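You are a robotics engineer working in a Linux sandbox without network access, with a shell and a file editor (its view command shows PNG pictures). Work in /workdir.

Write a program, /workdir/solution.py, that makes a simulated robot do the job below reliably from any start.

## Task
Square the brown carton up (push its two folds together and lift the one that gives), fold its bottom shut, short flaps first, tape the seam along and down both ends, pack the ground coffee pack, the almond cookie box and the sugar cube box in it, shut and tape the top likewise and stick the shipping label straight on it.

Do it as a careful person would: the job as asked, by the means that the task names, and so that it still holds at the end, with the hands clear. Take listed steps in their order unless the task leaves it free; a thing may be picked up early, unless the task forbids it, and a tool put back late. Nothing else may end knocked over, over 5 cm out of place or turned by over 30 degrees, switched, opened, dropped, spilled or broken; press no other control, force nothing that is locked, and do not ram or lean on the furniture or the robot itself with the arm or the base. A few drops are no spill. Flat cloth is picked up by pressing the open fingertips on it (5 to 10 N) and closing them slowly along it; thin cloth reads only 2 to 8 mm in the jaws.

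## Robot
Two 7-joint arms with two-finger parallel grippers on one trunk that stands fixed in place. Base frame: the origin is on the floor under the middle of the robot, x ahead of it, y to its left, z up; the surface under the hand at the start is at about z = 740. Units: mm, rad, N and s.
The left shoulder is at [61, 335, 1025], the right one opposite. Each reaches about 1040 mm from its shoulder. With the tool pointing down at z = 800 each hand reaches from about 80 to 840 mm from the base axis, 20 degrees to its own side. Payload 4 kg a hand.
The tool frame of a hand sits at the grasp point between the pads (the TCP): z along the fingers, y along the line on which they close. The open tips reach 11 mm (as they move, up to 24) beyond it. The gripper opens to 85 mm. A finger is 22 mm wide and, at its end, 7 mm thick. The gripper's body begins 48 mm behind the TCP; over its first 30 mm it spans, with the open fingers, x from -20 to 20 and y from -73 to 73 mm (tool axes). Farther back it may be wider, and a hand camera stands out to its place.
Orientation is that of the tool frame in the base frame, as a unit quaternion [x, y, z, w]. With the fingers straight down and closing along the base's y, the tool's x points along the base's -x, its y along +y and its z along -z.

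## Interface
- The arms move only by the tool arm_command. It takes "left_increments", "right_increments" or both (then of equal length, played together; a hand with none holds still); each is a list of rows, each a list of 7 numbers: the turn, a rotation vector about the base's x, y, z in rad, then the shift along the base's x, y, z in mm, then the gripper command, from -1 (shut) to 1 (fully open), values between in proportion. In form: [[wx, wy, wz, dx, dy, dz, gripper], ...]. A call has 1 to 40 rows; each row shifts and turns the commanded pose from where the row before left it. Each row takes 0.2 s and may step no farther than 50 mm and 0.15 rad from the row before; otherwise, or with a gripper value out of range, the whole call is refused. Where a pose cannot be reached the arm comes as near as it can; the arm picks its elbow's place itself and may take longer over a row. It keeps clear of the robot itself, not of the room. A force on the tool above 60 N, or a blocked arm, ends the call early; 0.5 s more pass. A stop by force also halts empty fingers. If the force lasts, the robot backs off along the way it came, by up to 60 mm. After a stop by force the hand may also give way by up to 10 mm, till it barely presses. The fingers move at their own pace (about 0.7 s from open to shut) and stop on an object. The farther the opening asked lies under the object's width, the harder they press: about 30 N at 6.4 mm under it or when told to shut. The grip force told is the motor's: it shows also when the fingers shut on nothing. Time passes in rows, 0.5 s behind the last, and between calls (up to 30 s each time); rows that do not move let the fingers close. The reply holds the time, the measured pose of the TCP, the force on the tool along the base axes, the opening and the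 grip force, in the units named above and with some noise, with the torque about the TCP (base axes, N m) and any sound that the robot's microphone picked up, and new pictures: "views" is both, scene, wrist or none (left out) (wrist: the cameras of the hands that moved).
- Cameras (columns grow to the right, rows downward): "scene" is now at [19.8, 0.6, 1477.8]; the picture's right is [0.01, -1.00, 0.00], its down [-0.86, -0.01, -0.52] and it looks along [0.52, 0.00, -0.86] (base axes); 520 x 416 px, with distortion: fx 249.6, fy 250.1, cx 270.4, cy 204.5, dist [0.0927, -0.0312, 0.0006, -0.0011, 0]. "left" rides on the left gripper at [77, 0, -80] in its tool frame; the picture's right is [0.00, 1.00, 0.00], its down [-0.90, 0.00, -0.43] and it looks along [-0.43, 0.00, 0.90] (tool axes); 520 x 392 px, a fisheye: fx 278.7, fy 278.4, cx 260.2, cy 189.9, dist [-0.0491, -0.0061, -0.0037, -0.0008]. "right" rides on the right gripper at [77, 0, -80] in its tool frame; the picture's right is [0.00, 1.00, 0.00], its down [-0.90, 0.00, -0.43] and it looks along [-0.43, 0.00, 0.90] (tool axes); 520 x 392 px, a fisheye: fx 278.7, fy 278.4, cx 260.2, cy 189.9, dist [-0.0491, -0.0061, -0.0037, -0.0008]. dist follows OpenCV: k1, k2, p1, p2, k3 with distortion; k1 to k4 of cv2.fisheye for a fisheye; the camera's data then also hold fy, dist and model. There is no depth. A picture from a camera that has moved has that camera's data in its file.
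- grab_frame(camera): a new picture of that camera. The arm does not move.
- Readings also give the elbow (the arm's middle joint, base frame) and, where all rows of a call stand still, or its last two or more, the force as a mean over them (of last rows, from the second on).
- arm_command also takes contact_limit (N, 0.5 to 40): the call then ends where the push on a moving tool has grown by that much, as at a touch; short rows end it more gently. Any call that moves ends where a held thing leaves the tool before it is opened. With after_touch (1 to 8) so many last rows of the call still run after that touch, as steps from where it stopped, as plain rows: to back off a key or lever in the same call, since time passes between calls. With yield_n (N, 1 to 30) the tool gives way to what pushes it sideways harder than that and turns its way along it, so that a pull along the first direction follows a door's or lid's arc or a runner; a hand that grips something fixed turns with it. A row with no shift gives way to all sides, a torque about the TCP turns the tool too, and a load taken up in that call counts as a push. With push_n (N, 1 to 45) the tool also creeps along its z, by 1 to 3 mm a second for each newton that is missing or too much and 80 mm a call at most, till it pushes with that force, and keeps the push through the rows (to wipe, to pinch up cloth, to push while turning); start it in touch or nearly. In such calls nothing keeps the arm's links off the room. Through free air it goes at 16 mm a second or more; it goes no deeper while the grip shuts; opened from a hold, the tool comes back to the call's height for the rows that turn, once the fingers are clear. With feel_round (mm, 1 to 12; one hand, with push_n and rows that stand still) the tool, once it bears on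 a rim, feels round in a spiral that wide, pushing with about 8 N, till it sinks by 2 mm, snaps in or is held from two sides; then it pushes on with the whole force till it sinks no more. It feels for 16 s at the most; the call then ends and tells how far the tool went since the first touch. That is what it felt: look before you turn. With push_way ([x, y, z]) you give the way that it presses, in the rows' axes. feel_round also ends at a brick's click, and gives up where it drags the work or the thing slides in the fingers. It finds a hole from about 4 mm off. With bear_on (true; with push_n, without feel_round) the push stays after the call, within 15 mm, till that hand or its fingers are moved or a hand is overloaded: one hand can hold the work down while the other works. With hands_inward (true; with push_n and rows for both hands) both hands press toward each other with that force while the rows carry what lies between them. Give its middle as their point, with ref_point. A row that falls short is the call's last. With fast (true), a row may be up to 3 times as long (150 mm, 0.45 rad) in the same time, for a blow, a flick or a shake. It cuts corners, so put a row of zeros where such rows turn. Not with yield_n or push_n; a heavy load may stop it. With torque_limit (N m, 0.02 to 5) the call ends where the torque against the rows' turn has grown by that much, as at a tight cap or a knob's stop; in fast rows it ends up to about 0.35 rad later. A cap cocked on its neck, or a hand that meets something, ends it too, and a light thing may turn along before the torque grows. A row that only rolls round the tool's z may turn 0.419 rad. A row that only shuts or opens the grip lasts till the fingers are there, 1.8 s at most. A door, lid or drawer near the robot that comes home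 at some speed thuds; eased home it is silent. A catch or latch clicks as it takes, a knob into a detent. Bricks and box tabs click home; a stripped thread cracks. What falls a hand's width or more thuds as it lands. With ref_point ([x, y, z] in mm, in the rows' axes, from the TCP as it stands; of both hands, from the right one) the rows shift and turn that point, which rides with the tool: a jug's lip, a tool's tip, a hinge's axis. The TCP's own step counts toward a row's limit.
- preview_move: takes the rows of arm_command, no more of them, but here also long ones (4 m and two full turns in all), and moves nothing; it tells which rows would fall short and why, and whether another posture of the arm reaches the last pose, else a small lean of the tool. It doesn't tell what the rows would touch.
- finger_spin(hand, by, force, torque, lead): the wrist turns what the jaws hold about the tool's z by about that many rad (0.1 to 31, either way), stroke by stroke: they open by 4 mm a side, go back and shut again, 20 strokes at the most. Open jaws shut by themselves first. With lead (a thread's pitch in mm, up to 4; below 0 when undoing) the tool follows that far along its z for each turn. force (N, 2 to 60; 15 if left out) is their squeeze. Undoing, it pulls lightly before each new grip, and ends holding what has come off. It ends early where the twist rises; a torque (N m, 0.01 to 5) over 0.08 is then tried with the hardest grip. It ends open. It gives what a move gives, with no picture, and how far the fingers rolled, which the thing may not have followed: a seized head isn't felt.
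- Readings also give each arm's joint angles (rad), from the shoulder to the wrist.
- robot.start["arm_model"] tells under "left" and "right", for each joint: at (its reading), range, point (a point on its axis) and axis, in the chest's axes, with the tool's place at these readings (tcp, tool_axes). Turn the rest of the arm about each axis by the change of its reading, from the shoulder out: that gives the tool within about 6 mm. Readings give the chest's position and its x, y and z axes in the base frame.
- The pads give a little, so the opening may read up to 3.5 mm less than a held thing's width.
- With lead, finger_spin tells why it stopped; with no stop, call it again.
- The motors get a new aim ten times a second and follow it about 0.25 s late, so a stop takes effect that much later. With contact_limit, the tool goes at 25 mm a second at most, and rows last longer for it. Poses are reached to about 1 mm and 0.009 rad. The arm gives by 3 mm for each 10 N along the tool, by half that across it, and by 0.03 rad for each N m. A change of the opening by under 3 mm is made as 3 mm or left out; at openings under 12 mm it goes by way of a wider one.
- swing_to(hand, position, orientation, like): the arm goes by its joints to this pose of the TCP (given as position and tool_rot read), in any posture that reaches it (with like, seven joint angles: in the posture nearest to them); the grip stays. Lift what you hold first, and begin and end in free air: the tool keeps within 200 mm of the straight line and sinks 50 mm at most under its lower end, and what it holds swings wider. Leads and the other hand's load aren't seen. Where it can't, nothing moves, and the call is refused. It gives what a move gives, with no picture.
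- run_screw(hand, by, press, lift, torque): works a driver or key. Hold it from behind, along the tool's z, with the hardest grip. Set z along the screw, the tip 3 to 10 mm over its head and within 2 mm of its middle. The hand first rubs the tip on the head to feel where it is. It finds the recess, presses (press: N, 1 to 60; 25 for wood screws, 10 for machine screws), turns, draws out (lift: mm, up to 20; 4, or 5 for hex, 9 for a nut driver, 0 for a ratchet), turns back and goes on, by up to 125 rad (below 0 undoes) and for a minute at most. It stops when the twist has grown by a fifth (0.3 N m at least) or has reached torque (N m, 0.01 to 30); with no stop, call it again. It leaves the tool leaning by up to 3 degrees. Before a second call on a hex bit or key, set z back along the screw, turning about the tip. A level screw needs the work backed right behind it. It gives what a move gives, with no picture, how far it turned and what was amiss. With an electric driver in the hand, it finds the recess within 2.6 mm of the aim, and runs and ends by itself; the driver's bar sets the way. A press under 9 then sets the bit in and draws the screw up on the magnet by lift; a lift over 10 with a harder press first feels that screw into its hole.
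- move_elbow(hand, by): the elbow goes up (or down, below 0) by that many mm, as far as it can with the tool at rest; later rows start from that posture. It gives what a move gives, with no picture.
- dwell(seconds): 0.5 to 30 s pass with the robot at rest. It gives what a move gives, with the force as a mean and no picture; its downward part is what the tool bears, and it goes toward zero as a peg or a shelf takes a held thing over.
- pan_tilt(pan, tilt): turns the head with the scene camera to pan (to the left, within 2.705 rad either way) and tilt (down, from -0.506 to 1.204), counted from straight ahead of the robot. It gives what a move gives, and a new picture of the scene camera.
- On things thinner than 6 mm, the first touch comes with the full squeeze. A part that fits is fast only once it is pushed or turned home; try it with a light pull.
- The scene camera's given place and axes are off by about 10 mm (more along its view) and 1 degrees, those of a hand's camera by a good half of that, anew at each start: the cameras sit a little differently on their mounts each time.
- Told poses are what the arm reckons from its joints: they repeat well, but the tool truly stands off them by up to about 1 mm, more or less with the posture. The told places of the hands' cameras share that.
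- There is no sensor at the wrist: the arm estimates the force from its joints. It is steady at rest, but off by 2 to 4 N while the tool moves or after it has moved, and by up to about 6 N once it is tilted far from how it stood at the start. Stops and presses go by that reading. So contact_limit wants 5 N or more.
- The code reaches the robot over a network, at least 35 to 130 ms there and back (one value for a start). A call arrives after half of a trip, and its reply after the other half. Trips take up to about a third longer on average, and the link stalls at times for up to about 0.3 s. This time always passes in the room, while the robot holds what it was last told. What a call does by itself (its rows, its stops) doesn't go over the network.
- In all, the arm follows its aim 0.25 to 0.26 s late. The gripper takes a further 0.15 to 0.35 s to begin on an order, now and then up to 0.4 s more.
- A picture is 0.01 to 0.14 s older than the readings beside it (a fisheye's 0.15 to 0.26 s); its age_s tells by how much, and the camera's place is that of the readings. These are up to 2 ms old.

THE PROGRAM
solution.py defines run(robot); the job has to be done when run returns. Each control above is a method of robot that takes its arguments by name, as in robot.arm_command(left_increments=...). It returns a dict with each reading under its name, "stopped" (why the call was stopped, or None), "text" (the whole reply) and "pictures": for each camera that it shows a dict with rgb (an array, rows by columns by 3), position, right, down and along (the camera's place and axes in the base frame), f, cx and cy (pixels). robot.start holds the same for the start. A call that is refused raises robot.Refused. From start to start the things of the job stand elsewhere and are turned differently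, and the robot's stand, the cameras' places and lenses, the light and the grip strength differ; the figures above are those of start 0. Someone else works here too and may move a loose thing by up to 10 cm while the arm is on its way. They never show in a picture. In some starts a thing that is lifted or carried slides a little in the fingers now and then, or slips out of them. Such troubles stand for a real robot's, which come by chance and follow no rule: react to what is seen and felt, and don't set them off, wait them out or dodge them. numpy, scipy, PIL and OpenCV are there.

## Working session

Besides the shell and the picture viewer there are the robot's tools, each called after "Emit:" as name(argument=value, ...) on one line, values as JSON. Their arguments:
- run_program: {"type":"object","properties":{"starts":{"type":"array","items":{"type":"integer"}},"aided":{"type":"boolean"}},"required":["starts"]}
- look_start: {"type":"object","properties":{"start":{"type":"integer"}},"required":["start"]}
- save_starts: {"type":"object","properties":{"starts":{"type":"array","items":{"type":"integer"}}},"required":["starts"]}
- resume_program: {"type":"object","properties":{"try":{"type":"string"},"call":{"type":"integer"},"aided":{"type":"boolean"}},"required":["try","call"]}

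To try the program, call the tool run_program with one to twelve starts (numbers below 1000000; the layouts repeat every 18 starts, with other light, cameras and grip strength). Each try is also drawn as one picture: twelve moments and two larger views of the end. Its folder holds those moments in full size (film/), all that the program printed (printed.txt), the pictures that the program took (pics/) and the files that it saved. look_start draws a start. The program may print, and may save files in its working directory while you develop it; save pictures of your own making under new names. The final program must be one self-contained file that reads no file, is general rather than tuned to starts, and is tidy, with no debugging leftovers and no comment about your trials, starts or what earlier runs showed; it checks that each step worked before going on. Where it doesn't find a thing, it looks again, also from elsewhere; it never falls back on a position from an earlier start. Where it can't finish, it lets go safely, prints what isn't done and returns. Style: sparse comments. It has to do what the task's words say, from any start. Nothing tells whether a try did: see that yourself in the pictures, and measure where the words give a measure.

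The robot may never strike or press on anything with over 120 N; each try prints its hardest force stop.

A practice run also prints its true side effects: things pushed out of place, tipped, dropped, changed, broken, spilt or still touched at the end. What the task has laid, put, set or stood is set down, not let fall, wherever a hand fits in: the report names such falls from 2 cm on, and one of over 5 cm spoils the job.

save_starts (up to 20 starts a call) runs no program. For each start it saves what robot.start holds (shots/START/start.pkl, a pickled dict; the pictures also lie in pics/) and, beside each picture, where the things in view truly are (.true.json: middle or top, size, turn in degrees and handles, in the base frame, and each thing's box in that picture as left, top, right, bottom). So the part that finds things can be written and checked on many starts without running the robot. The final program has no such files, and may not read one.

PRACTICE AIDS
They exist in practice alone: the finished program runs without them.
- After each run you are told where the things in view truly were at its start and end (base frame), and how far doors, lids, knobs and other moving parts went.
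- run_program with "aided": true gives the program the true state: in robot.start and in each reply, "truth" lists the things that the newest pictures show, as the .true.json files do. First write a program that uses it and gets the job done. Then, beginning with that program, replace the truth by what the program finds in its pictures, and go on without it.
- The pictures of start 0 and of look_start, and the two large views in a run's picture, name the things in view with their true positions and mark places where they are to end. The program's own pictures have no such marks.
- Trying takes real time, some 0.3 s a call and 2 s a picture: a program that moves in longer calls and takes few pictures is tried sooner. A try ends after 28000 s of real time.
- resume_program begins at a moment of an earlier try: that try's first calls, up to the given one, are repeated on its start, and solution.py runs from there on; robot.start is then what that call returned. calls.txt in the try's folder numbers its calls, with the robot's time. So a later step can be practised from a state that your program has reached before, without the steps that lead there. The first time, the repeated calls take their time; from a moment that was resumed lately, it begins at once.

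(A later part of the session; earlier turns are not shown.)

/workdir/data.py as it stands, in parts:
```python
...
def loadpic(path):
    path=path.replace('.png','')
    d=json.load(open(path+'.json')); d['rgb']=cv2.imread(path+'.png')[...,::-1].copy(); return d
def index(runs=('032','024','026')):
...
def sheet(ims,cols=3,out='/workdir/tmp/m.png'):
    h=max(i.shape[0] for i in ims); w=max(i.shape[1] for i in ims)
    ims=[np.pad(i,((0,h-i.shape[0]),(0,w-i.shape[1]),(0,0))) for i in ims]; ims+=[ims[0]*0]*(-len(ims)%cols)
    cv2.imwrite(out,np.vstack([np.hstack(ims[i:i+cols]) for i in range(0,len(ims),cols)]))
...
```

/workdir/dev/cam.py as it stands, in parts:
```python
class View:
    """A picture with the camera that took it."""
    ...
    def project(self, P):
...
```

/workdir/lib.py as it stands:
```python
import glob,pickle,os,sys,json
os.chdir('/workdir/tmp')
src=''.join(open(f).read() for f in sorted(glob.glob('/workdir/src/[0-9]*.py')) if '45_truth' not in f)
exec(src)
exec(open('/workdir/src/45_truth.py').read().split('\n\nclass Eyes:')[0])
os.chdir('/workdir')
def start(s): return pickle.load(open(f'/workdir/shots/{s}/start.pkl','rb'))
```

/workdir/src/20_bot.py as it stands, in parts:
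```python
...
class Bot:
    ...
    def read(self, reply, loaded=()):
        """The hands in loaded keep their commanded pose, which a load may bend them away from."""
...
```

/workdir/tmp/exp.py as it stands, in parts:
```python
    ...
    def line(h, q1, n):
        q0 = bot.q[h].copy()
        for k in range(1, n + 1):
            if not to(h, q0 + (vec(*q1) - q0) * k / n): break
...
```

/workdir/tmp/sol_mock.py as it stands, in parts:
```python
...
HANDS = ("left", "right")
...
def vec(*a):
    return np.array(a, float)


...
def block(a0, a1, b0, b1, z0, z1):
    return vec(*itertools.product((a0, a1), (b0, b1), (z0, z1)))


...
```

View /workdir/tmp/m.png

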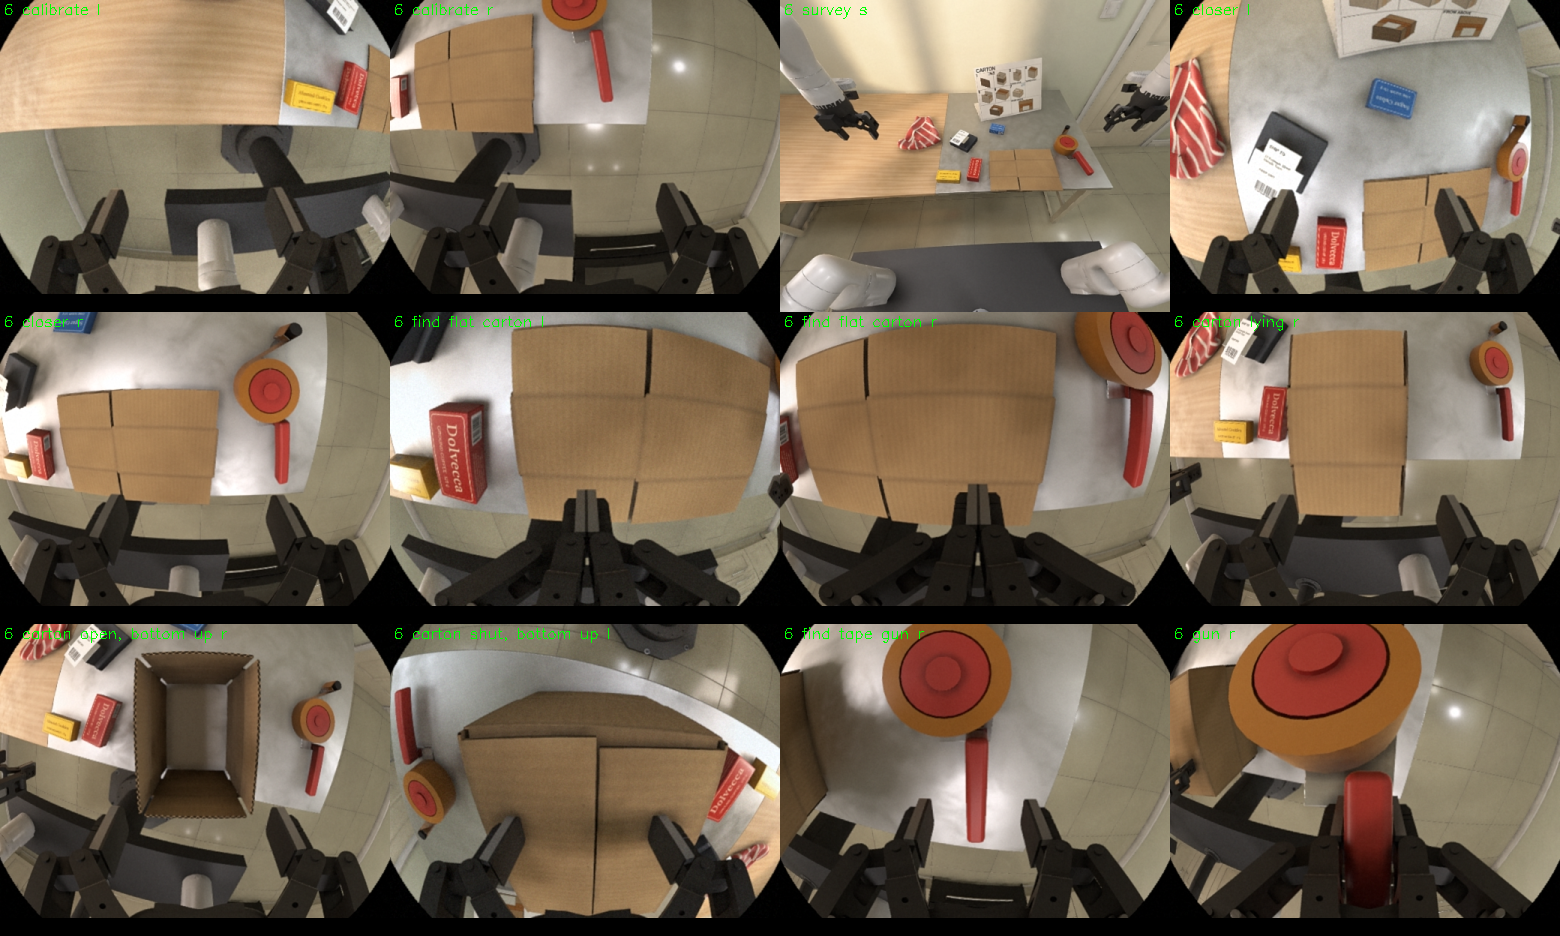

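View /workdir/tmp/m2.png

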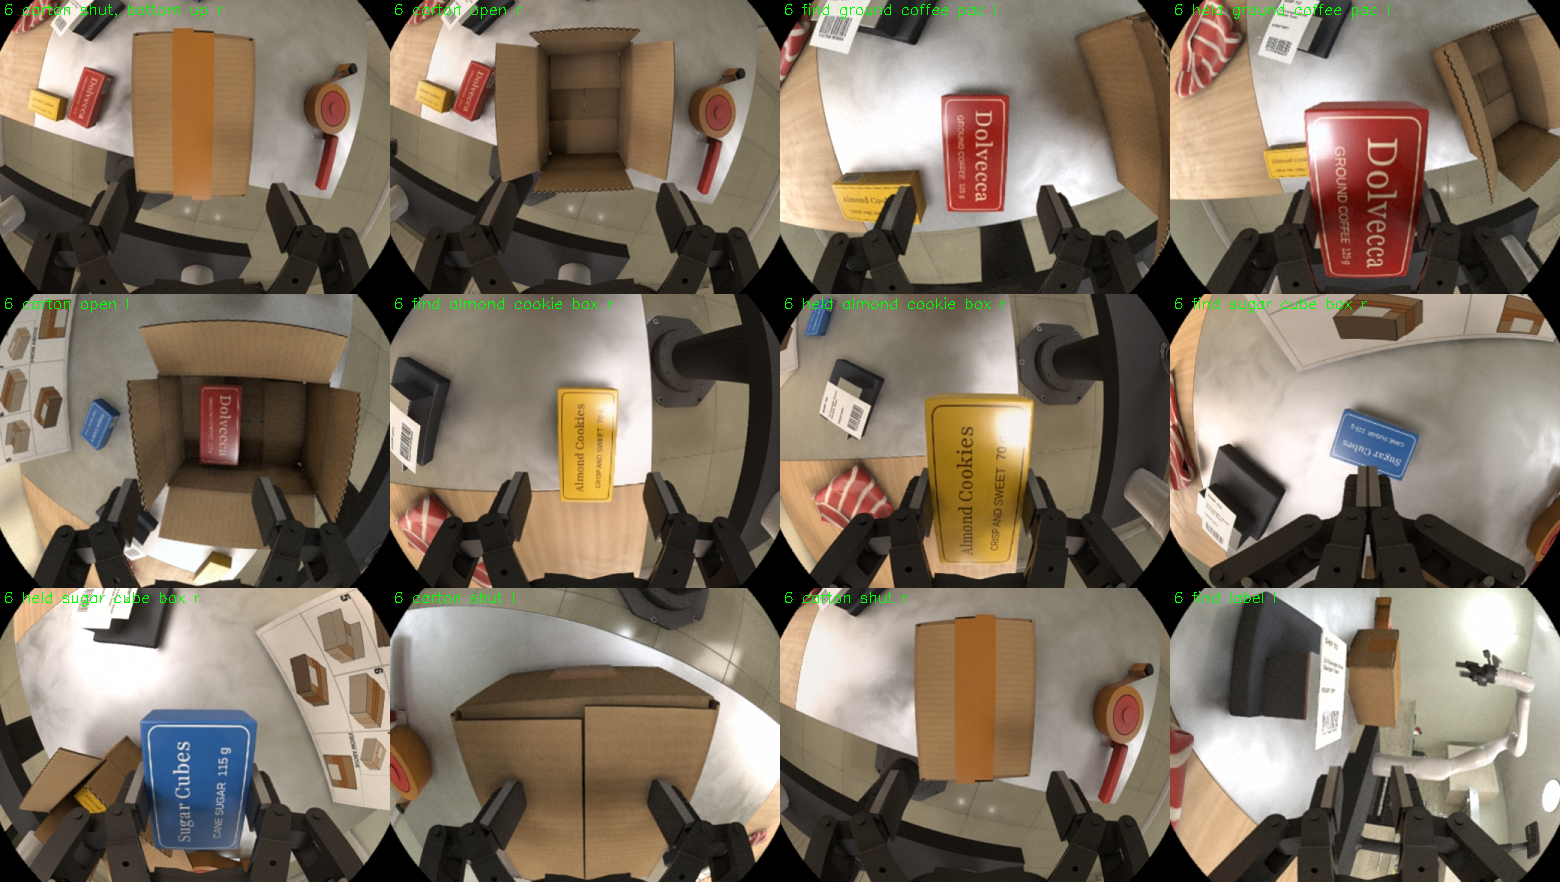

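```bash
cd /workdir && cp dev/cam.py src/40_cam.py && python3 - <<'EOF'
exec(open('/workdir/data.py').read())
D=index(); ims=[]
for run in ('032_start6','032_start1','032_start13'):
  for cam in HANDS:
    L=[d for d in D if d['run']==run and d['cam']==cam and abs(d['hands'][cam+'_grip_width']-85)<0.6][:3]
    pic=loadpic(L[0]['pic']); pic['rgb']=np.max([loadpic(d['pic'])['rgb'] for d in L],0); v=View(pic); H=L[0]['hands']
    p,R=vec(*H[cam+'_position']),Rot.from_quat(H[cam+'_tool_rot']).as_matrix()
    print(run,cam,(v.eye-p)@R,(R.T@v.axes)[:,2],v.f,v.c,H[cam+'_grip_width'],[d['tag'] for d in L])
    k=3; im=cv2.resize(np.uint8(255*(pic['rgb'][...,::-1]/255.)**0.6),None,fx=k,fy=k,interpolation=cv2.INTER_CUBIC)
    for s in (1,-1):
        B=block(-11,11,s*42.5,s*49.5,11-37.5,11); uv=(v.project(p+B@R.T)+0.5)*k-0.5
        for i,j in itertools.combinations(range(8),2):
            if np.count_nonzero(B[i]!=B[j])==1: cv2.line(im,tuple(np.int32(uv[i])),tuple(np.int32(uv[j])),(0,255,0),1)
    ims.append(np.hstack([im[220*k:350*k,90*k:200*k],im[220*k:350*k,320*k:430*k]]))
sheet(ims[:4],2)
EOF
```

```text
Traceback (most recent call last):
  File "<stdin>", line 5, in <module>
KeyError: 'left_grip_width'
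```

View /workdir/tmp/m.png

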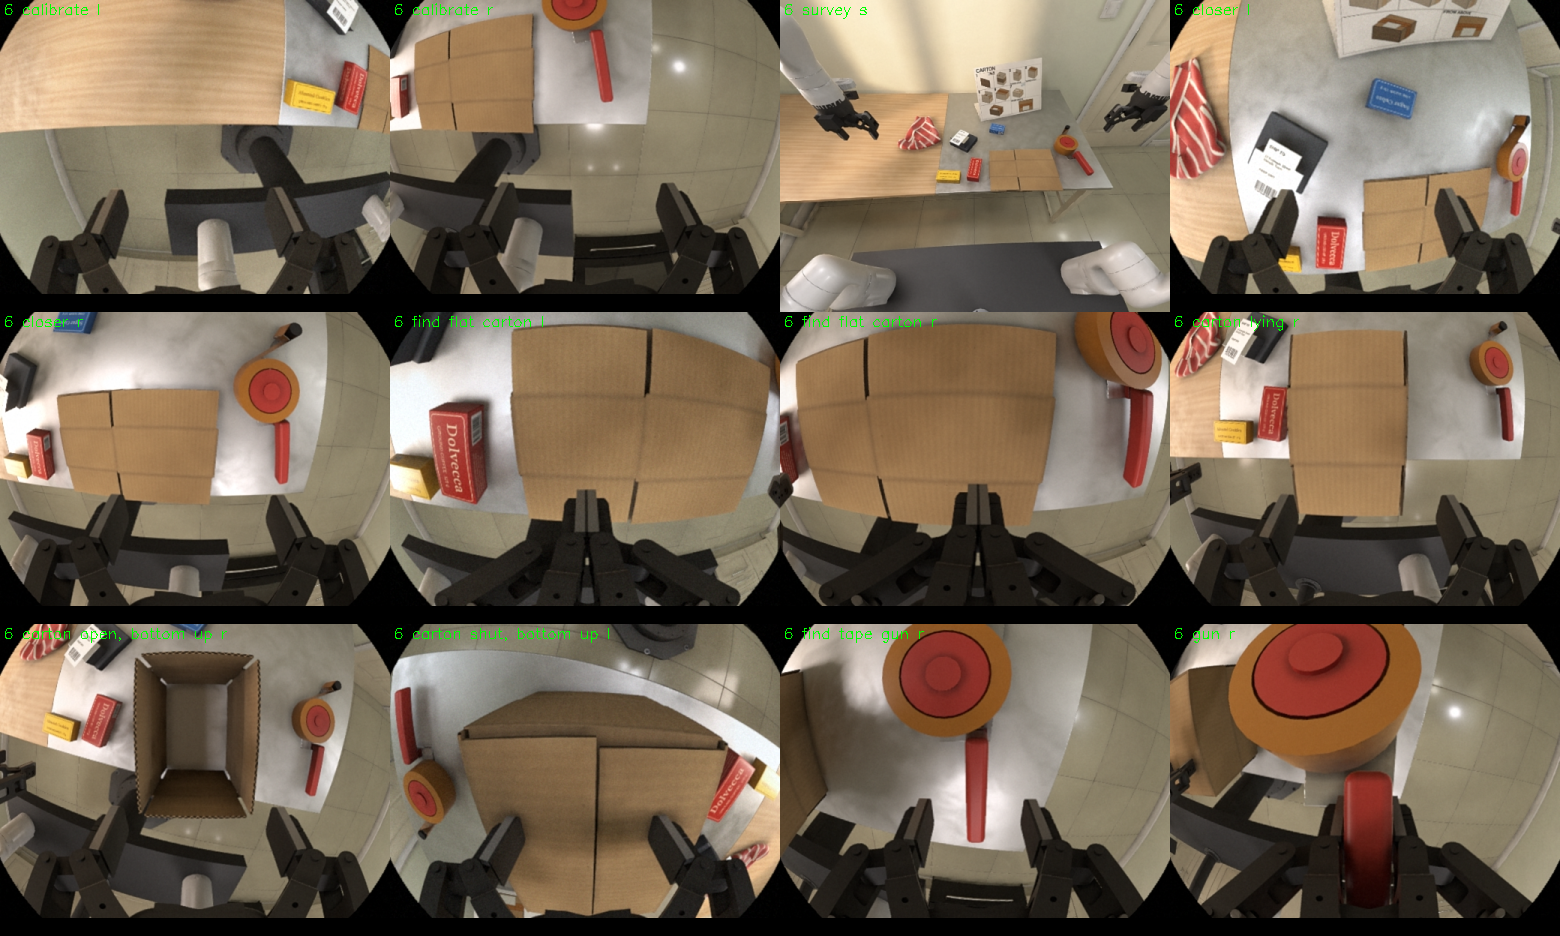

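```bash
cd /workdir; wc -l src/*.py; cat mk.py; cat data.py; cat ed.py
```

```text
  138 src/00_base.py
  137 src/05_dbg.py
   85 src/10_arm.py
  155 src/20_bot.py
   61 src/30_shapes.py
   49 src/40_cam.py
   86 src/45_truth.py
  178 src/50_paths.py
  159 src/60_plan.py
  463 src/70_job.py
 1511 total
"""mk.py [truth|final] [until=K] [resume=RUN:STAGE] [nopeek] -> solution.py"""
import sys,re,glob,py_compile,pickle,base64
a=sys.argv[1:]; opt=dict(x.split('=') for x in a if '=' in x)
files=sorted(glob.glob('/workdir/src/[0-9]*.py'))
if 'truth' in a: files=[f for f in files if '44_eyes' not in f]
if 'final' in a: files=[f for f in files if '05_dbg' not in f and '45_truth' not in f]
parts=[open(f).read() for f in files]
if 'truth' not in a: parts=[p.split('\n\nclass Eyes:\n    """Stand-in')[0] for p in parts]
s=''.join(parts)
if 'final' in a: s=''.join(l for l in s.splitlines(True) if not re.search(r'\bdbg\w*\(',l))
r=None
if 'resume' in opt:
    run,k=opt['resume'].split(':'); r=open(f'/workdir/runs/{run}/stage{k}.txt').read(); print('resume at call',pickle.loads(base64.b64decode(r))['calls'])
s=s.replace('RESUME, UNTIL, PEEK = None, 99, True','RESUME, UNTIL, PEEK = %r, %s, %s'%(r,opt.get('until',99),'nopeek' not in a))
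s=s.replace('KNOWN, START = None','KNOWN, START = '+open('/workdir/tmp/known.json').read())
out=opt.get('out','/workdir/solution.py'); open(out,'w').write(s); py_compile.compile(out,doraise=True); print(s.count('\n'),'lines')
exec(open('/workdir/lib.py').read())
import re
def loadpic(path):
    path=path.replace('.png','')
    d=json.load(open(path+'.json')); d['rgb']=cv2.imread(path+'.png')[...,::-1].copy(); return d
def index(runs=('032','024','026')):
    out=[]
    for r in sorted(sum((glob.glob('/workdir/runs/%s_start*'%x) for x in runs),[])):
        pics=sorted(glob.glob(r+'/pics/*.png'),key=lambda p:int(os.path.basename(p).split('_')[0]))[3:]
        lines=[json.loads(l) for l in open(r+'/seen.jsonl')]
        if len(pics)!=len(lines): print('mismatch',r,len(pics),len(lines))
        for p,d in zip(pics,lines):
            assert d['cam'] in p,(p,d['cam'])
            d.update(pic=p,run=os.path.basename(r),s=int(r.split('start')[1])); out.append(d)
    return out
def sheet(ims,cols=3,out='/workdir/tmp/m.png'):
    h=max(i.shape[0] for i in ims); w=max(i.shape[1] for i in ims)
    ims=[np.pad(i,((0,h-i.shape[0]),(0,w-i.shape[1]),(0,0))) for i in ims]; ims+=[ims[0]*0]*(-len(ims)%cols)
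    cv2.imwrite(out,np.vstack([np.hstack(ims[i:i+cols]) for i in range(0,len(ims),cols)]))
def tagged(d,scale=1):
    im=cv2.imread(d['pic']); im=cv2.resize(im,None,fx=scale,fy=scale,interpolation=cv2.INTER_AREA); cv2.putText(im,'%d %s %s'%(d['s'],d['tag'][:22],d['cam'][0]),(3,14),0,0.5,(0,255,0),1); return im
def sub(f,*pairs):
    p='/workdir/src/'+f; s=open(p).read()
    for a,b in zip(pairs[::2],pairs[1::2]):
        assert a in s,(f,a)
        s=s.replace(a,b)
    open(p,'w').write(s)
```

```bash
cd /workdir; cat src/00_base.py src/05_dbg.py src/10_arm.py
```

```text
"""Sets up a flat carton, tapes its bottom, packs three goods, tapes its top and labels it. Units: mm, degrees, N."""
import itertools
import math
import re

import cv2
import numpy as np
from scipy.spatial import ConvexHull
from scipy.spatial.transform import Rotation as Rot

X, Y, Z = np.eye(3)
HANDS = ("left", "right")
SIDE, OTHER = {"left": 1, "right": -1}, {"left": "right", "right": "left"}
SHOULDER = {h: np.array([61.0, 335 * s, 1025]) for h, s in SIDE.items()}
TABLE = 740.0
SAFE = 1030.0


class Trouble(Exception):
    """A step didn't work."""


class Slipped(Trouble):
    """The held thing left the hand."""


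class Short(Trouble):
    """The arm fell short of a pose."""


def vec(*a):
    return np.array(a, float)


def norm(v):
    return float(np.linalg.norm(v))


def unit(v):
    return np.asarray(v, float) / norm(v)


def cosd(a):
    return math.cos(math.radians(a))


def sind(a):
    return math.sin(math.radians(a))


def wrap(a, period=360):
    return (a + period / 2) % period - period / 2


def rot(axis, deg):
    return Rot.from_rotvec(unit(axis) * math.radians(deg)).as_matrix()


def turn_between(a, b):
    return Rot.from_matrix(b @ a.T).as_rotvec()


class Place:
    """A pose on the table."""

    def __init__(self, x, y, yaw):
        c, s = cosd(yaw), sind(yaw)
        self.yaw, self.c, self.R = yaw, vec(x, y, TABLE), np.array([[c, -s, 0], [s, c, 0], [0, 0, 1]])
        self.e1, self.e2 = self.R[:, 0], self.R[:, 1]

    def at(self, a, b, z=0):
        return self.c + self.R @ (a, b, z)

    def put(self, points):
        return self.c + np.asarray(points, float) @ self.R.T

    def local(self, points):
        return (np.asarray(points, float) - self.c) @ self.R

    def moved(self, a, b, turn=0):
        return Place(*self.at(a, b)[:2], self.yaw + turn)

    def toward(self, other, k):
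        return Place(*(self.c + (other.c - self.c) * k)[:2], self.yaw + wrap(other.yaw - self.yaw) * k)


def tool(z, x):
    """Tool axes with the fingers along z and the camera's side towards x."""
    z = unit(z)
    x = unit(np.asarray(x, float) - z * np.dot(x, z))
    return np.column_stack([x, np.cross(z, x), z])


def tip(opening):
    """How far the fingertips reach beyond the TCP."""
    return math.sqrt(57.5**2 - (opening / 2 - 5.5)**2) - 33


def tips_at(R, point, opening, edge=0):
    """The pose (place, axes, opening) that has the fingertips' middle, or their edge along the tool's x, at point."""
    return np.asarray(point, float) - R @ (edge, 0, tip(opening)), R, opening


def touching(R, point, n, opening):
    """The pose in which the fingertips, pushing along n, just touch the plane through point."""
    return tips_at(R, point - n * (11 * abs(R[:, 0] @ n) + (opening / 2 + 7) * abs(R[:, 1] @ n)), opening)


def within_reach(h, point, R):
    """The axes R of a hand that points down, leaned towards its shoulder as far as it must to reach point."""
    way = (point - SHOULDER[h]) * (1, 1, 0)
    most = math.sqrt(680**2 - (point[2] - 755)**2)
    return rot(np.cross(way, Z), np.clip((norm(way) - most) / 4.5, 0, 40)) @ R


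def reaching(h, pose):
    return pose[0], within_reach(h, pose[0], pose[1]), pose[2]


def shifted(pose, d):
    return (pose[0] + d, *pose[1:])


def wrist(h, pose):
    """The wrist's place, seen from the shoulder."""
    return pose[0] - pose[1][:, 2] * 310 - SHOULDER[h]


def raised(h, pose, z):
    """The pose lifted to that height, and drawn towards the shoulder if the arm is too short for it."""
    if pose[0][2] >= z:
        return pose
    pose = shifted(pose, Z * (z - pose[0][2]))
    way, up = wrist(h, pose) * (1, 1, 0), wrist(h, pose)[2]
    return shifted(pose, -unit(way) * max(0, norm(way) - math.sqrt(720**2 - up**2)))


FORWARD = tool(-Z, X)

import json, pickle, base64, sys, os, time, traceback
LOG, SEEN = open("log.txt", "w"), open("seen.jsonl", "w")
MOCK = [float(os.environ["MOCK_DROOP"])] if "MOCK_DROOP" in os.environ else None
RESUME, UNTIL, PEEK = None, 99, True
KNOWN, START = None, [-1]
np.set_printoptions(precision=2, suppress=True)


def dbg(*a):
    print(*a, file=LOG, flush=True)


class Counter:
    def __init__(self, robot):
        self.robot, self.start, self.Refused, self.calls = robot, robot.start, robot.Refused, 0

    def __getattr__(self, name):
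        def call(**k):
            self.calls += 1
            COUNT[0] = self.calls
            return getattr(self.robot, name)(**k)
        return call


COUNT, JOB = [0], [None]


def dbg_robot(robot):
    pic = robot.start["pictures"]["scene"]
    START[0] = KNOWN["F"].get("%.2f%.2f" % (pic["cx"], pic["f"]), -1)
    return Counter(robot)


def dbg_where():
    f = sys._getframe()
    while f and not (isinstance(f.f_locals.get("self"), Job) and f.f_code.co_name not in ("<lambda>", "park", "look_over", "roll")):
        f = f.f_back
    return "%s:%d" % (f.f_code.co_name, f.f_lineno) if f else ""


def dbg_call(b):
    r = b.last
    s = "#%d %s t=%.0f" % (COUNT[0], dbg_where(), r["t"])
    for h in HANDS:
        s += " |%s %s F%s w%.0f" % (h[0], ",".join("%.0f" % x for x in b.p[h]), ",".join("%.0f" % x for x in b.force[h]), b.width[h])
    if r.get("heard"):
        s += " heard=%s" % r["heard"]
    if r.get("stopped"):
        s += " STOP " + r["stopped"][11:].replace("the force on the tool changed by as much as was asked; the commanded pose now lies on the row's line, as far along as the tool got", "touch")
    dbg(s)
    dbg("        q", " | ".join(",".join("%.2f" % x for x in b.q[h]) + " e" + ",".join("%.0f" % x for x in r[h + "_elbow"]) + " g%.0f" % r[h + "_grip_force"] for h in HANDS))
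    for line in r["text"].split("\n"):
        if "out of reach" in line:
            dbg("   SHORT", line.replace("out of reach, approached as far as the arm can", "")[:200])


def dbg_truth(r, tag, cam):
    T = {t["name"].replace("brown carton ", ""): t for t in r.get("truth", [])}
    if not MOCK:
        print(json.dumps({"call": COUNT[0], "tag": tag, "cam": cam, "truth": T, "hands": {k: v for k, v in r.items() if k.endswith(("position", "tool_rot", "grip_width"))}}), file=SEEN, flush=True)
    return T


def dbg_line(T, tag):
    c = T.get("brown carton")
    s = "   T %s " % tag + ("c=%s yaw=%s tilt=%s " % (",".join("%.0f" % x for x in c["centre"]), c["yaw"], c["tilt"]) if c else "")
    s += " ".join("%s=%.0f" % ("".join(w[0] for w in n.split()[:2]), t["now"]) for n, t in sorted(T.items()) if "now" in t)
    if c and tag.startswith(("stow", "open", "label", "shut")):
        box = true_box(T)
        for n, t in T.items():
            if (n in GOODS or n == "shipping label") and norm(box.local(t["centre"])[:2]) < 130:
                s += " %s@%s,%d,%d" % (n.split()[1], ",".join("%.0f" % x for x in box.local(t["centre"])), wrap(t["yaw"] - box.yaw - 90, 180), t["tilt"])
    dbg(s)


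def dbg_peek(b, tag, cam="scene"):
    if PEEK and not MOCK:
        T = dbg_truth(b.robot.grab_frame(camera=cam), "peek " + tag, cam)
        if T:
            dbg_line(T, tag)


def dbg_roller(b, gun, box, mark):
    A = b.R["right"] @ gun.R.T
    p = box.local(b.p["right"] + A @ (ROLLER - gun.p))
    dbg("   roller %.1f %.1f %.1f lean %.1f  aim %.1f %.1f  F %s" % (*p, math.degrees(math.atan2(-A[:, 0] @ box.e1, -A[2, 0])), mark[0], mark[1], np.round(b.force["right"] @ box.R, 1)))


def dbg_inspect(job, rim):
    if MOCK or UNTIL > 20:
        return
    b, box = job.bot, job.box
    job.park("right")
    for R, eye in ((tool(-Z + box.e1 * 1.0, box.e1), box.at(-220, 0, rim + 200)), (tool(-Z - box.e1 * 0.1, box.e1), box.at(250, 0, rim + 130))):
        p = eye - R @ (77, 0, -80)
        try:
            b.travel({"right": [(p, R, 85)]}, settle=1)
        except Trouble:
            pass
        dbg_peek(b, "inspect", "right")


def dbg_route(b, routes, paths):
    pass


def dbg_stage(job, k, name):
    JOB[0] = job
    if RESUME:
        state = pickle.loads(base64.b64decode(RESUME))
        if k < state["k"]:
            return True
        if k == state["k"]:
            job.bot.robot.calls = COUNT[0] = state["calls"]
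            job.places = {n: Place(*v) for n, v in state["places"].items()}
            job.box, job.droops = state["box"] and Place(*state["box"]), state["droops"]
            job.depth = ground({n: Place(*v) for n, v in state["first"].items()})
            job.first = state["first"]
            job.bot.aim, job.bot.grip = state["aim"], state["grip"]
            job.eyes.__dict__.update(state["eyes"])
    flat = {n: (*p.c[:2], p.yaw) for n, p in job.places.items()}
    if k == 1:
        job.first = flat
    state = dict(k=k, calls=COUNT[0], places=flat, box=job.box and (*job.box.c[:2], job.box.yaw), droops=job.droops, first=getattr(job, "first", None),
                 aim=job.bot.aim, grip=job.bot.grip, eyes={a: v for a, v in job.eyes.__dict__.items() if a != "bot"})
    with open("stage%d.txt" % k, "w") as f:
        f.write(base64.b64encode(pickle.dumps(state)).decode())
    dbg("== %d %s  call %d t=%.0f" % (k, name, COUNT[0], job.bot.last["t"]), job.box and "box %.0f %.0f %.1f" % (*job.box.c[:2], job.box.yaw) or "")
    return k >= UNTIL


def dbg_fail(job, trouble):
    dbg("FAILED", trouble, "|", " ".join("%s:%d" % (f.name, f.lineno) for f in traceback.extract_tb(trouble.__traceback__)))
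    dbg_peek(job.bot, "failed")
    for h in HANDS:
        dbg_peek(job.bot, "failed", h)


class Arm:
    """Kinematics of one arm, in the base frame."""

    def __init__(self, start, hand):
        m = start["arm_model"][hand]
        axes, chest = np.array(start["chest axes"], float).T, vec(*start["chest position"])
        self.side = SIDE[hand]
        self.at, self.range = vec(*m["at"]), np.array(m["range"])
        self.point = np.array(m["point"]) @ axes.T + chest
        self.axis = np.array([unit(axes @ a) for a in m["axis"]])
        self.tcp = axes @ m["tcp"] + chest
        self.R = Rot.from_matrix(axes @ np.array(m["tool_axes"]).T).as_matrix()
        self.K = np.array([np.cross(np.eye(3), a) for a in self.axis])
        self.KK = self.K @ self.K

    def forward(self, q):
        d = (q - self.at)[:, None, None]
        turns = np.eye(3) + np.sin(d) * self.K + (1 - np.cos(d)) * self.KK
        R, t, points, axes = np.eye(3), np.zeros(3), np.zeros((7, 3)), np.zeros((7, 3))
        for i in range(7):
            points[i], axes[i] = R @ self.point[i] + t, R @ self.axis[i]
            R = R @ turns[i]
            t = points[i] - R @ self.point[i]
        return R @ self.tcp + t, R @ self.R, points, axes

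    def inverse(self, p, R, q, rounds=40, fixed=None):
        q = np.array(q, float)
        for _ in range(rounds):
            tcp, Rq, points, axes = self.forward(q)
            e = np.concatenate([(p - tcp) / 300, cv2.Rodrigues(R @ Rq.T)[0][:, 0]])
            if e @ e < 2e-5:
                return q, True
            arm = (tcp - points) / 300
            J = np.hstack([axes[:, [1, 2, 0]] * arm[:, [2, 0, 1]] - axes[:, [2, 0, 1]] * arm[:, [1, 2, 0]], axes]).T
            if fixed is not None:
                J[:, fixed] = 0
            dq = J.T @ np.linalg.solve(J @ J.T + 1e-3 * np.eye(6), e)
            q = np.clip(q + dq * min(1, 0.4 / max(np.abs(dq).max(), 1e-9)), self.range[:, 0], self.range[:, 1])
        return q, False

    def ease(self, q):
        """How far a posture is from the joints' ends, a straight wrist or shoulder, the table and the other arm."""
        tcp, _, (*_, elbow, _, _, _), _ = self.forward(q)
        room = np.minimum(q - self.range[:, 0], self.range[:, 1] - q) * [1, 1, 1, 3, 1, 2, 1]
        return min(room.min(), 0.25 + 0.6 * abs(q[5]), 0.04 + 0.55 * max(q[1], 0), (elbow[2] - 900) / 250,
                   (self.side * elbow[1] - min(110, self.side * tcp[1] + 140)) / 200)

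    def follow(self, q, poses, floor=-1.0):
        """The least ease along a path that starts in posture q."""
        p, R = self.forward(q)[:2]
        worst = 9.0
        for p1, R1, *_ in poses:
            a = turn_between(R, R1)
            n = int(max(norm(p1 - p) / 90, norm(a) / 0.3)) + 1
            for k in range(1, n + 1):
                q, ok = self.inverse(p + (p1 - p) * k / n, cv2.Rodrigues(a * k / n)[0] @ R, q, 8)
                worst = min(worst, self.ease(q)) if ok else -1.0
                if worst <= floor:
                    return worst
            p, R = p1, R1
        return worst

    def postures(self, p, R):
        """Postures that reach a pose, for several places of the elbow and both ways of the wrist."""
        for q3 in (-0.6, -0.3, -0.9, 0.0, -1.2, 0.3, -1.5):
            for q5, q7 in ((0, 0), (0, 2), (0, -2), (-1.8, 0), (1.8, 0), (-1.8, 2), (-1.8, -2)):
                q, ok = self.inverse(p, R, [-0.1, 0.7, q3, 1.7, q5, 1.1, q7], 25, fixed=2)
                if ok:
                    other = q * [1, 1, 1, 1, 1, -1, 1]
                    other[[4, 6]] -= math.pi * np.sign(q[[4, 6]])
                    yield from (q, other)
                    break

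    def best(self, poses, near=None):
        """The ease and the first posture of the easiest way along a path, with a usual wrist and a posture like near preferred."""
        top, choice = -1.0, None
        for q in self.postures(*poses[0][:2]):
            share = (0.3 if q[5] < 0 else 1) * (1 if near is None else 1 - 0.06 * np.abs(q - near).max())
            ease = min(self.follow(q, poses, top / share if top > 0 else top), 0.5)
            score = ease * share if ease > 0 else ease
            if score > top:
                top, choice = score, q
        return top, choice
```

```bash
cd /workdir; cat src/20_bot.py src/30_shapes.py
```

```text
def roll_of(h, R):
    """How a hand is rolled: 0 with its camera ahead, 90 with it outward, -180 with it towards the robot."""
    axis = np.cross(R[:, 2], -Z)
    x = R[:, 0] if norm(axis) < 1e-6 else rot(axis, math.degrees(math.atan2(norm(axis), -R[2, 2]))) @ R[:, 0]
    return wrap(SIDE[h] * math.degrees(math.atan2(x[1], x[0])) + 40) - 40


def rolled(h, roll):
    return rot(Z, SIDE[h] * roll) @ FORWARD


class Bot:
    """Moves the hands along paths of poses (place, axes, opening) and keeps the last readings."""

    def __init__(self, robot):
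        self.robot = robot
        self.arm = {h: Arm(robot.start, h) for h in HANDS}
        self.p, self.R, self.q, self.force, self.width, self.aim = {}, {}, {}, {}, {}, {}
        self.heard = ""
        self.read(robot.start)
        self.grip = dict(self.width)

    def read(self, reply, loaded=()):
        """The hands in loaded keep their commanded pose, which a load may bend them away from."""
        self.last = reply
        self.heard += str(reply.get("heard", ""))
        for h in HANDS:
            self.p[h], self.R[h] = vec(*reply[h + "_position"]), Rot.from_quat(reply[h + "_tool_rot"]).as_matrix()
            self.q[h], self.width[h] = vec(*reply[h + "_joint angles"]), reply[h + "_grip_width"]
            self.force[h] = vec(*reply.get(h + "_mean force", reply[h + "_wrist_force"]))
            if h not in loaded:
                self.aim[h] = (self.p[h], self.R[h])

    def pose(self, h):
        return (*self.aim[h], self.grip[h])

    def rows(self, paths, step, turn):
        """The pose of each row, the hands passing their paths' poses at the same time."""
        out = {h: [self.pose(h)] for h in paths}
        for k in range(max(map(len, paths.values()))):
            legs = {}
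            for h, path in paths.items():
                (p, R, _), (p1, R1, opening) = out[h][-1], path[min(k, len(path) - 1)]
                legs[h] = (p, R, p1 - p, turn_between(R, R1), opening)
            n = math.ceil(max(max(norm(d) / step, norm(a) / turn, 0.5) for _, _, d, a, _ in legs.values()))
            for h, (p, R, d, a, opening) in legs.items():
                out[h] += [(p + d * i / n, cv2.Rodrigues(a * i / n)[0] @ R, opening) for i in range(1, n + 1)]
        return {h: v[1:] for h, v in out.items()}

    def play(self, paths, step=49.0, turn=0.149, settle=0, touch=None, carrying=False, strict=True):
        """Plays the paths together. With touch (N), tells whether they ended early on a touch."""
        todo = {h: v + v[-1:] * settle for h, v in self.rows(paths, step, turn).items()}
        while any(todo.values()):
            args = {"contact_limit": touch} if touch else {}
            for h, v in todo.items():
                args[h + "_increments"] = [[*map(float, turn_between(a[1], b[1])), *map(float, b[0] - a[0]), float(np.clip(b[2] / 42.5 - 1, -1, 1))]
                                           for a, b in zip([self.aim[h]] + v, v[:40])]
            reply = self.robot.arm_command(**args)
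            stop, short = reply["stopped"] or "", "out of reach" in reply["text"]
            row = re.search(r"row (\d+)", stop)
            n = min(int(row[1]) if row else 40, len(v))
            for h, v in todo.items():
                self.aim[h], self.grip[h] = v[n - 1][:2], v[n - 1][2]
            self.read(reply, () if stop else [h for h in HANDS if not (short and h in todo)])
            dbg_call(self)
            if "left the tool" in stop:
                if carrying is True or carrying and carrying + " hand" in stop:
                    raise Slipped("the held thing slipped out")
            elif "changed by" in stop:
                return True
            elif stop:
                raise Trouble("a hand ran into something")
            elif short and strict and any(norm(self.p[h] - v[n - 1][0]) > 12 or norm(turn_between(self.R[h], v[n - 1][1])) > 0.12 for h, v in todo.items()):
                raise Short("a pose is out of reach")
            todo = self.rows({h: v[n - 1:] for h, v in todo.items()}, 49.9, 0.1499) if stop or short and n < len(v) else {h: v[n:] for h, v in todo.items()}
        return False

    def go(self, h, *poses, **how):
        return self.play({h: poses}, **how)

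    def both(self, path, **how):
        return self.play({h: path(h) for h in HANDS}, **how)

    def shift(self, h, d, **how):
        return self.go(h, shifted(self.pose(h), d), **how)

    def jaws(self, h, opening, settle=4):
        self.go(h, (*self.aim[h], opening), settle=settle)
        return self.width[h]

    def route(self, h, path, height, wide):
        """A way through the free air to a path, nearer to the shoulder if need be, and the ease of both."""
        up, over = raised(h, self.pose(h), height), raised(h, path[0], height)
        a, b = roll_of(h, up[1]), roll_of(h, over[1])
        half = cv2.Rodrigues(turn_between(up[1], over[1]) / 2)[0] @ up[1] if abs(a - b) < 100 else rolled(h, (a + b) / 2)
        mid = (up[0] + over[0]) / 2 + Y * SIDE[h] * wide * (abs(a - b) > 60)
        ways = []
        for pull in (0, 80, 160):
            way = [up, (mid + unit((SHOULDER[h] - mid) * (1, 1, 0)) * pull, half, over[2]), over]
            ways.append((self.arm[h].follow(self.q[h], way + list(path)), way))
            if ways[-1][0] >= 0.15:
                break
        return max(ways, key=lambda w: w[0])

    def swing(self, h, pose, q):
        """Goes to a pose by the joints, by way of a place near the shoulder if the straight way is refused; tells whether it got there."""
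        def to(p, R, like):
            try:
                self.read(self.robot.swing_to(hand=h, position=p.tolist(), orientation=Rot.from_matrix(R).as_quat().tolist(), like=like.tolist()), [OTHER[h]])
                dbg_call(self)
                return True
            except self.robot.Refused as why:
                dbg("   REFUSED", str(why)[:200])
                return False
        there = self.arm[h].inverse(*pose[:2], q, 80)[0]
        if to(*pose[:2], there):
            return True
        near = vec(400, 330 * SIDE[h], SAFE + 70)
        ways = [(np.abs(way - there).max(), R, way) for R in (FORWARD, rolled(h, -60)) for way in self.arm[h].postures(near, R)]
        return to(near, *min(ways, key=lambda w: w[0])[1:]) and to(*pose[:2], there)

    def travel(self, paths, height=SAFE, again=False, **how):
        """Brings each hand through the free air to the first pose of its path, in a posture that suits the whole path."""
        routes, swings, high = {}, {}, max(SAFE, height) + 60
        for h, path in paths.items():
            now, routes[h] = self.route(h, path, height, 60 * (len(paths) > 1))
            now *= 0.3 if self.q[h][5] < 0 < now and not how.get("carrying") else 1
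            if now < (0.06 if how.get("carrying") else 0.15) or again:
                up, _, over = routes[h]
                ease, q = self.arm[h].best([over, *path], self.q[h])
                dbg("   posture", h, "%.2f -> %.2f" % (now, ease), q)
                if ease > (-1 if again else now + 0.03):
                    if again or self.arm[h].follow(self.q[h], routes[h]) < 0.05 or q[5] * self.q[h][5] < 0:
                        routes[h], over = [raised(h, up, high)], raised(h, over, high)
                    swings[h] = (over, q)
        try:
            if swings:
                self.play({h: routes[h][:1] for h in paths}, strict=False, **how)
                for h in sorted(paths, key=lambda h: -norm(paths[h][0][0] - self.p[OTHER[h]])):
                    if routes[h][1:]:
                        self.go(h, *routes[h][1:], **how)
                    if h in swings and not self.swing(h, *swings[h]):
                        self.go(h, *self.route(h, paths[h], height, 0)[1], **how)
            self.play({h: ([] if swings else routes[h]) + [paths[h][0]] for h in paths}, **how)
        except Short:
            dbg("   SHORT in travel")
            if again:
                raise
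            self.travel(paths, height, True, **how)
        self.aim.update({h: (self.p[h], self.R[h]) for h in paths})

    def wait(self, seconds):
        self.read(self.robot.dwell(seconds=seconds), HANDS)


def block(a0, a1, b0, b1, z0, z1):
    return vec(*itertools.product((a0, a1), (b0, b1), (z0, z1)))


def drum(a, b, r, z0, z1, n=16):
    return vec(*[(a + r * cosd(t), b + r * sind(t), z) for t in np.arange(n) * 360 / n for z in (z0, z1)])


GOODS = {"ground coffee pack": (115, 58, 40), "almond cookie box": (110, 52, 38), "sugar cube box": (85, 55, 30)}
BULK = {
    "flat carton": [block(-100, 241, -121, 121, 0, 10)],
    "tape gun": [drum(33, 10, 56, 0, 58, 8), block(60, 154, -63, -15, 0, 58), block(-153, -20, -29, -5, 0, 50)],
    "label": [block(-25, 86, -60, 60, 0, 77), block(-51, 0, -30, 30, 70, 77)],
    "leaflet": [np.vstack([block(0, 193, -210, 210, 0, 25), block(180, 193, -210, 210, 0, 265)])],
    "open carton": [np.vstack([block(-104, 104, -74, 74, 0, 178), block(-104, 104, -128, 128, 150, 165)])],
    **{name: [block(-a / 2, a / 2, -b / 2, b / 2, 0, c)] for name, (a, b, c) in GOODS.items()},
}


def outline(a0, a1, b0, b1, z, spacing=25):
    a, b = (np.linspace(lo, hi, int((hi - lo) / spacing) + 2) for lo, hi in ((a0, a1), (b0, b1)))
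    return vec(*[(i, j, z) for i in a for j in (b0, b1)], *[(i, j, z) for j in b[1:-1] for i in (a0, a1)])


def filled(a0, a1, b0, b1, z, spacing=25):
    a, b = (np.linspace(lo, hi, int((hi - lo) / spacing) + 2) for lo, hi in ((a0, a1), (b0, b1)))
    return vec(*itertools.product(a, b, [z]))


def footprint(size, z=12):
    return filled(-size[0] / 2, size[0] / 2, -size[1] / 2, size[1] / 2, z)


def hand_points(pose):
    """Points on the hand's hull: fingers, knuckles, camera and wrist."""
    p, R, opening = pose
    w = opening / 2
    cuts = ((0, -11, 11, w + 7), (30, -11, 11, w + 12), (35, -20, 20, w + 17), (60, -20, 20, min(73, w + 40)), (95, -20, 20, min(73, w + 61)),
            (105, -58, 97, 22), (145, -58, 97, 22), (145, -45, 45, 45), (215, -45, 45, 45), (285, -45, 45, 45))
    points = np.vstack([outline(x0, x1, -y, y, tip(opening) - back, 45) for back, x0, x1, y in cuts])
    return p + points @ R.T


class Room:
    """The things on the table, as obstacles."""

    def __init__(self, places):
        self.planes = [ConvexHull(place.put(part)).equations for name, place in places.items() for part in BULK[name]]

    def gap(self, points):
        """The least distance of each set of points (the last but one axis) from the things."""
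        return np.min([(points @ e[:, :3].T + e[:, 3]).max(-1).min(-1) for e in self.planes], 0)


def ground(places):
    """A function for how deep points lie within the part of the table that the things show to be there."""
    feet = [place.put(block(-60, 200, -50, 50, 0, 0) if name == "flat carton" else np.vstack(BULK[name])) for name, place in places.items()]
    e = ConvexHull(np.vstack(feet)[:, :2]).equations
    return lambda points: -(points[..., :2] @ e[:, :2].T + e[:, 2]).max(-1)
```

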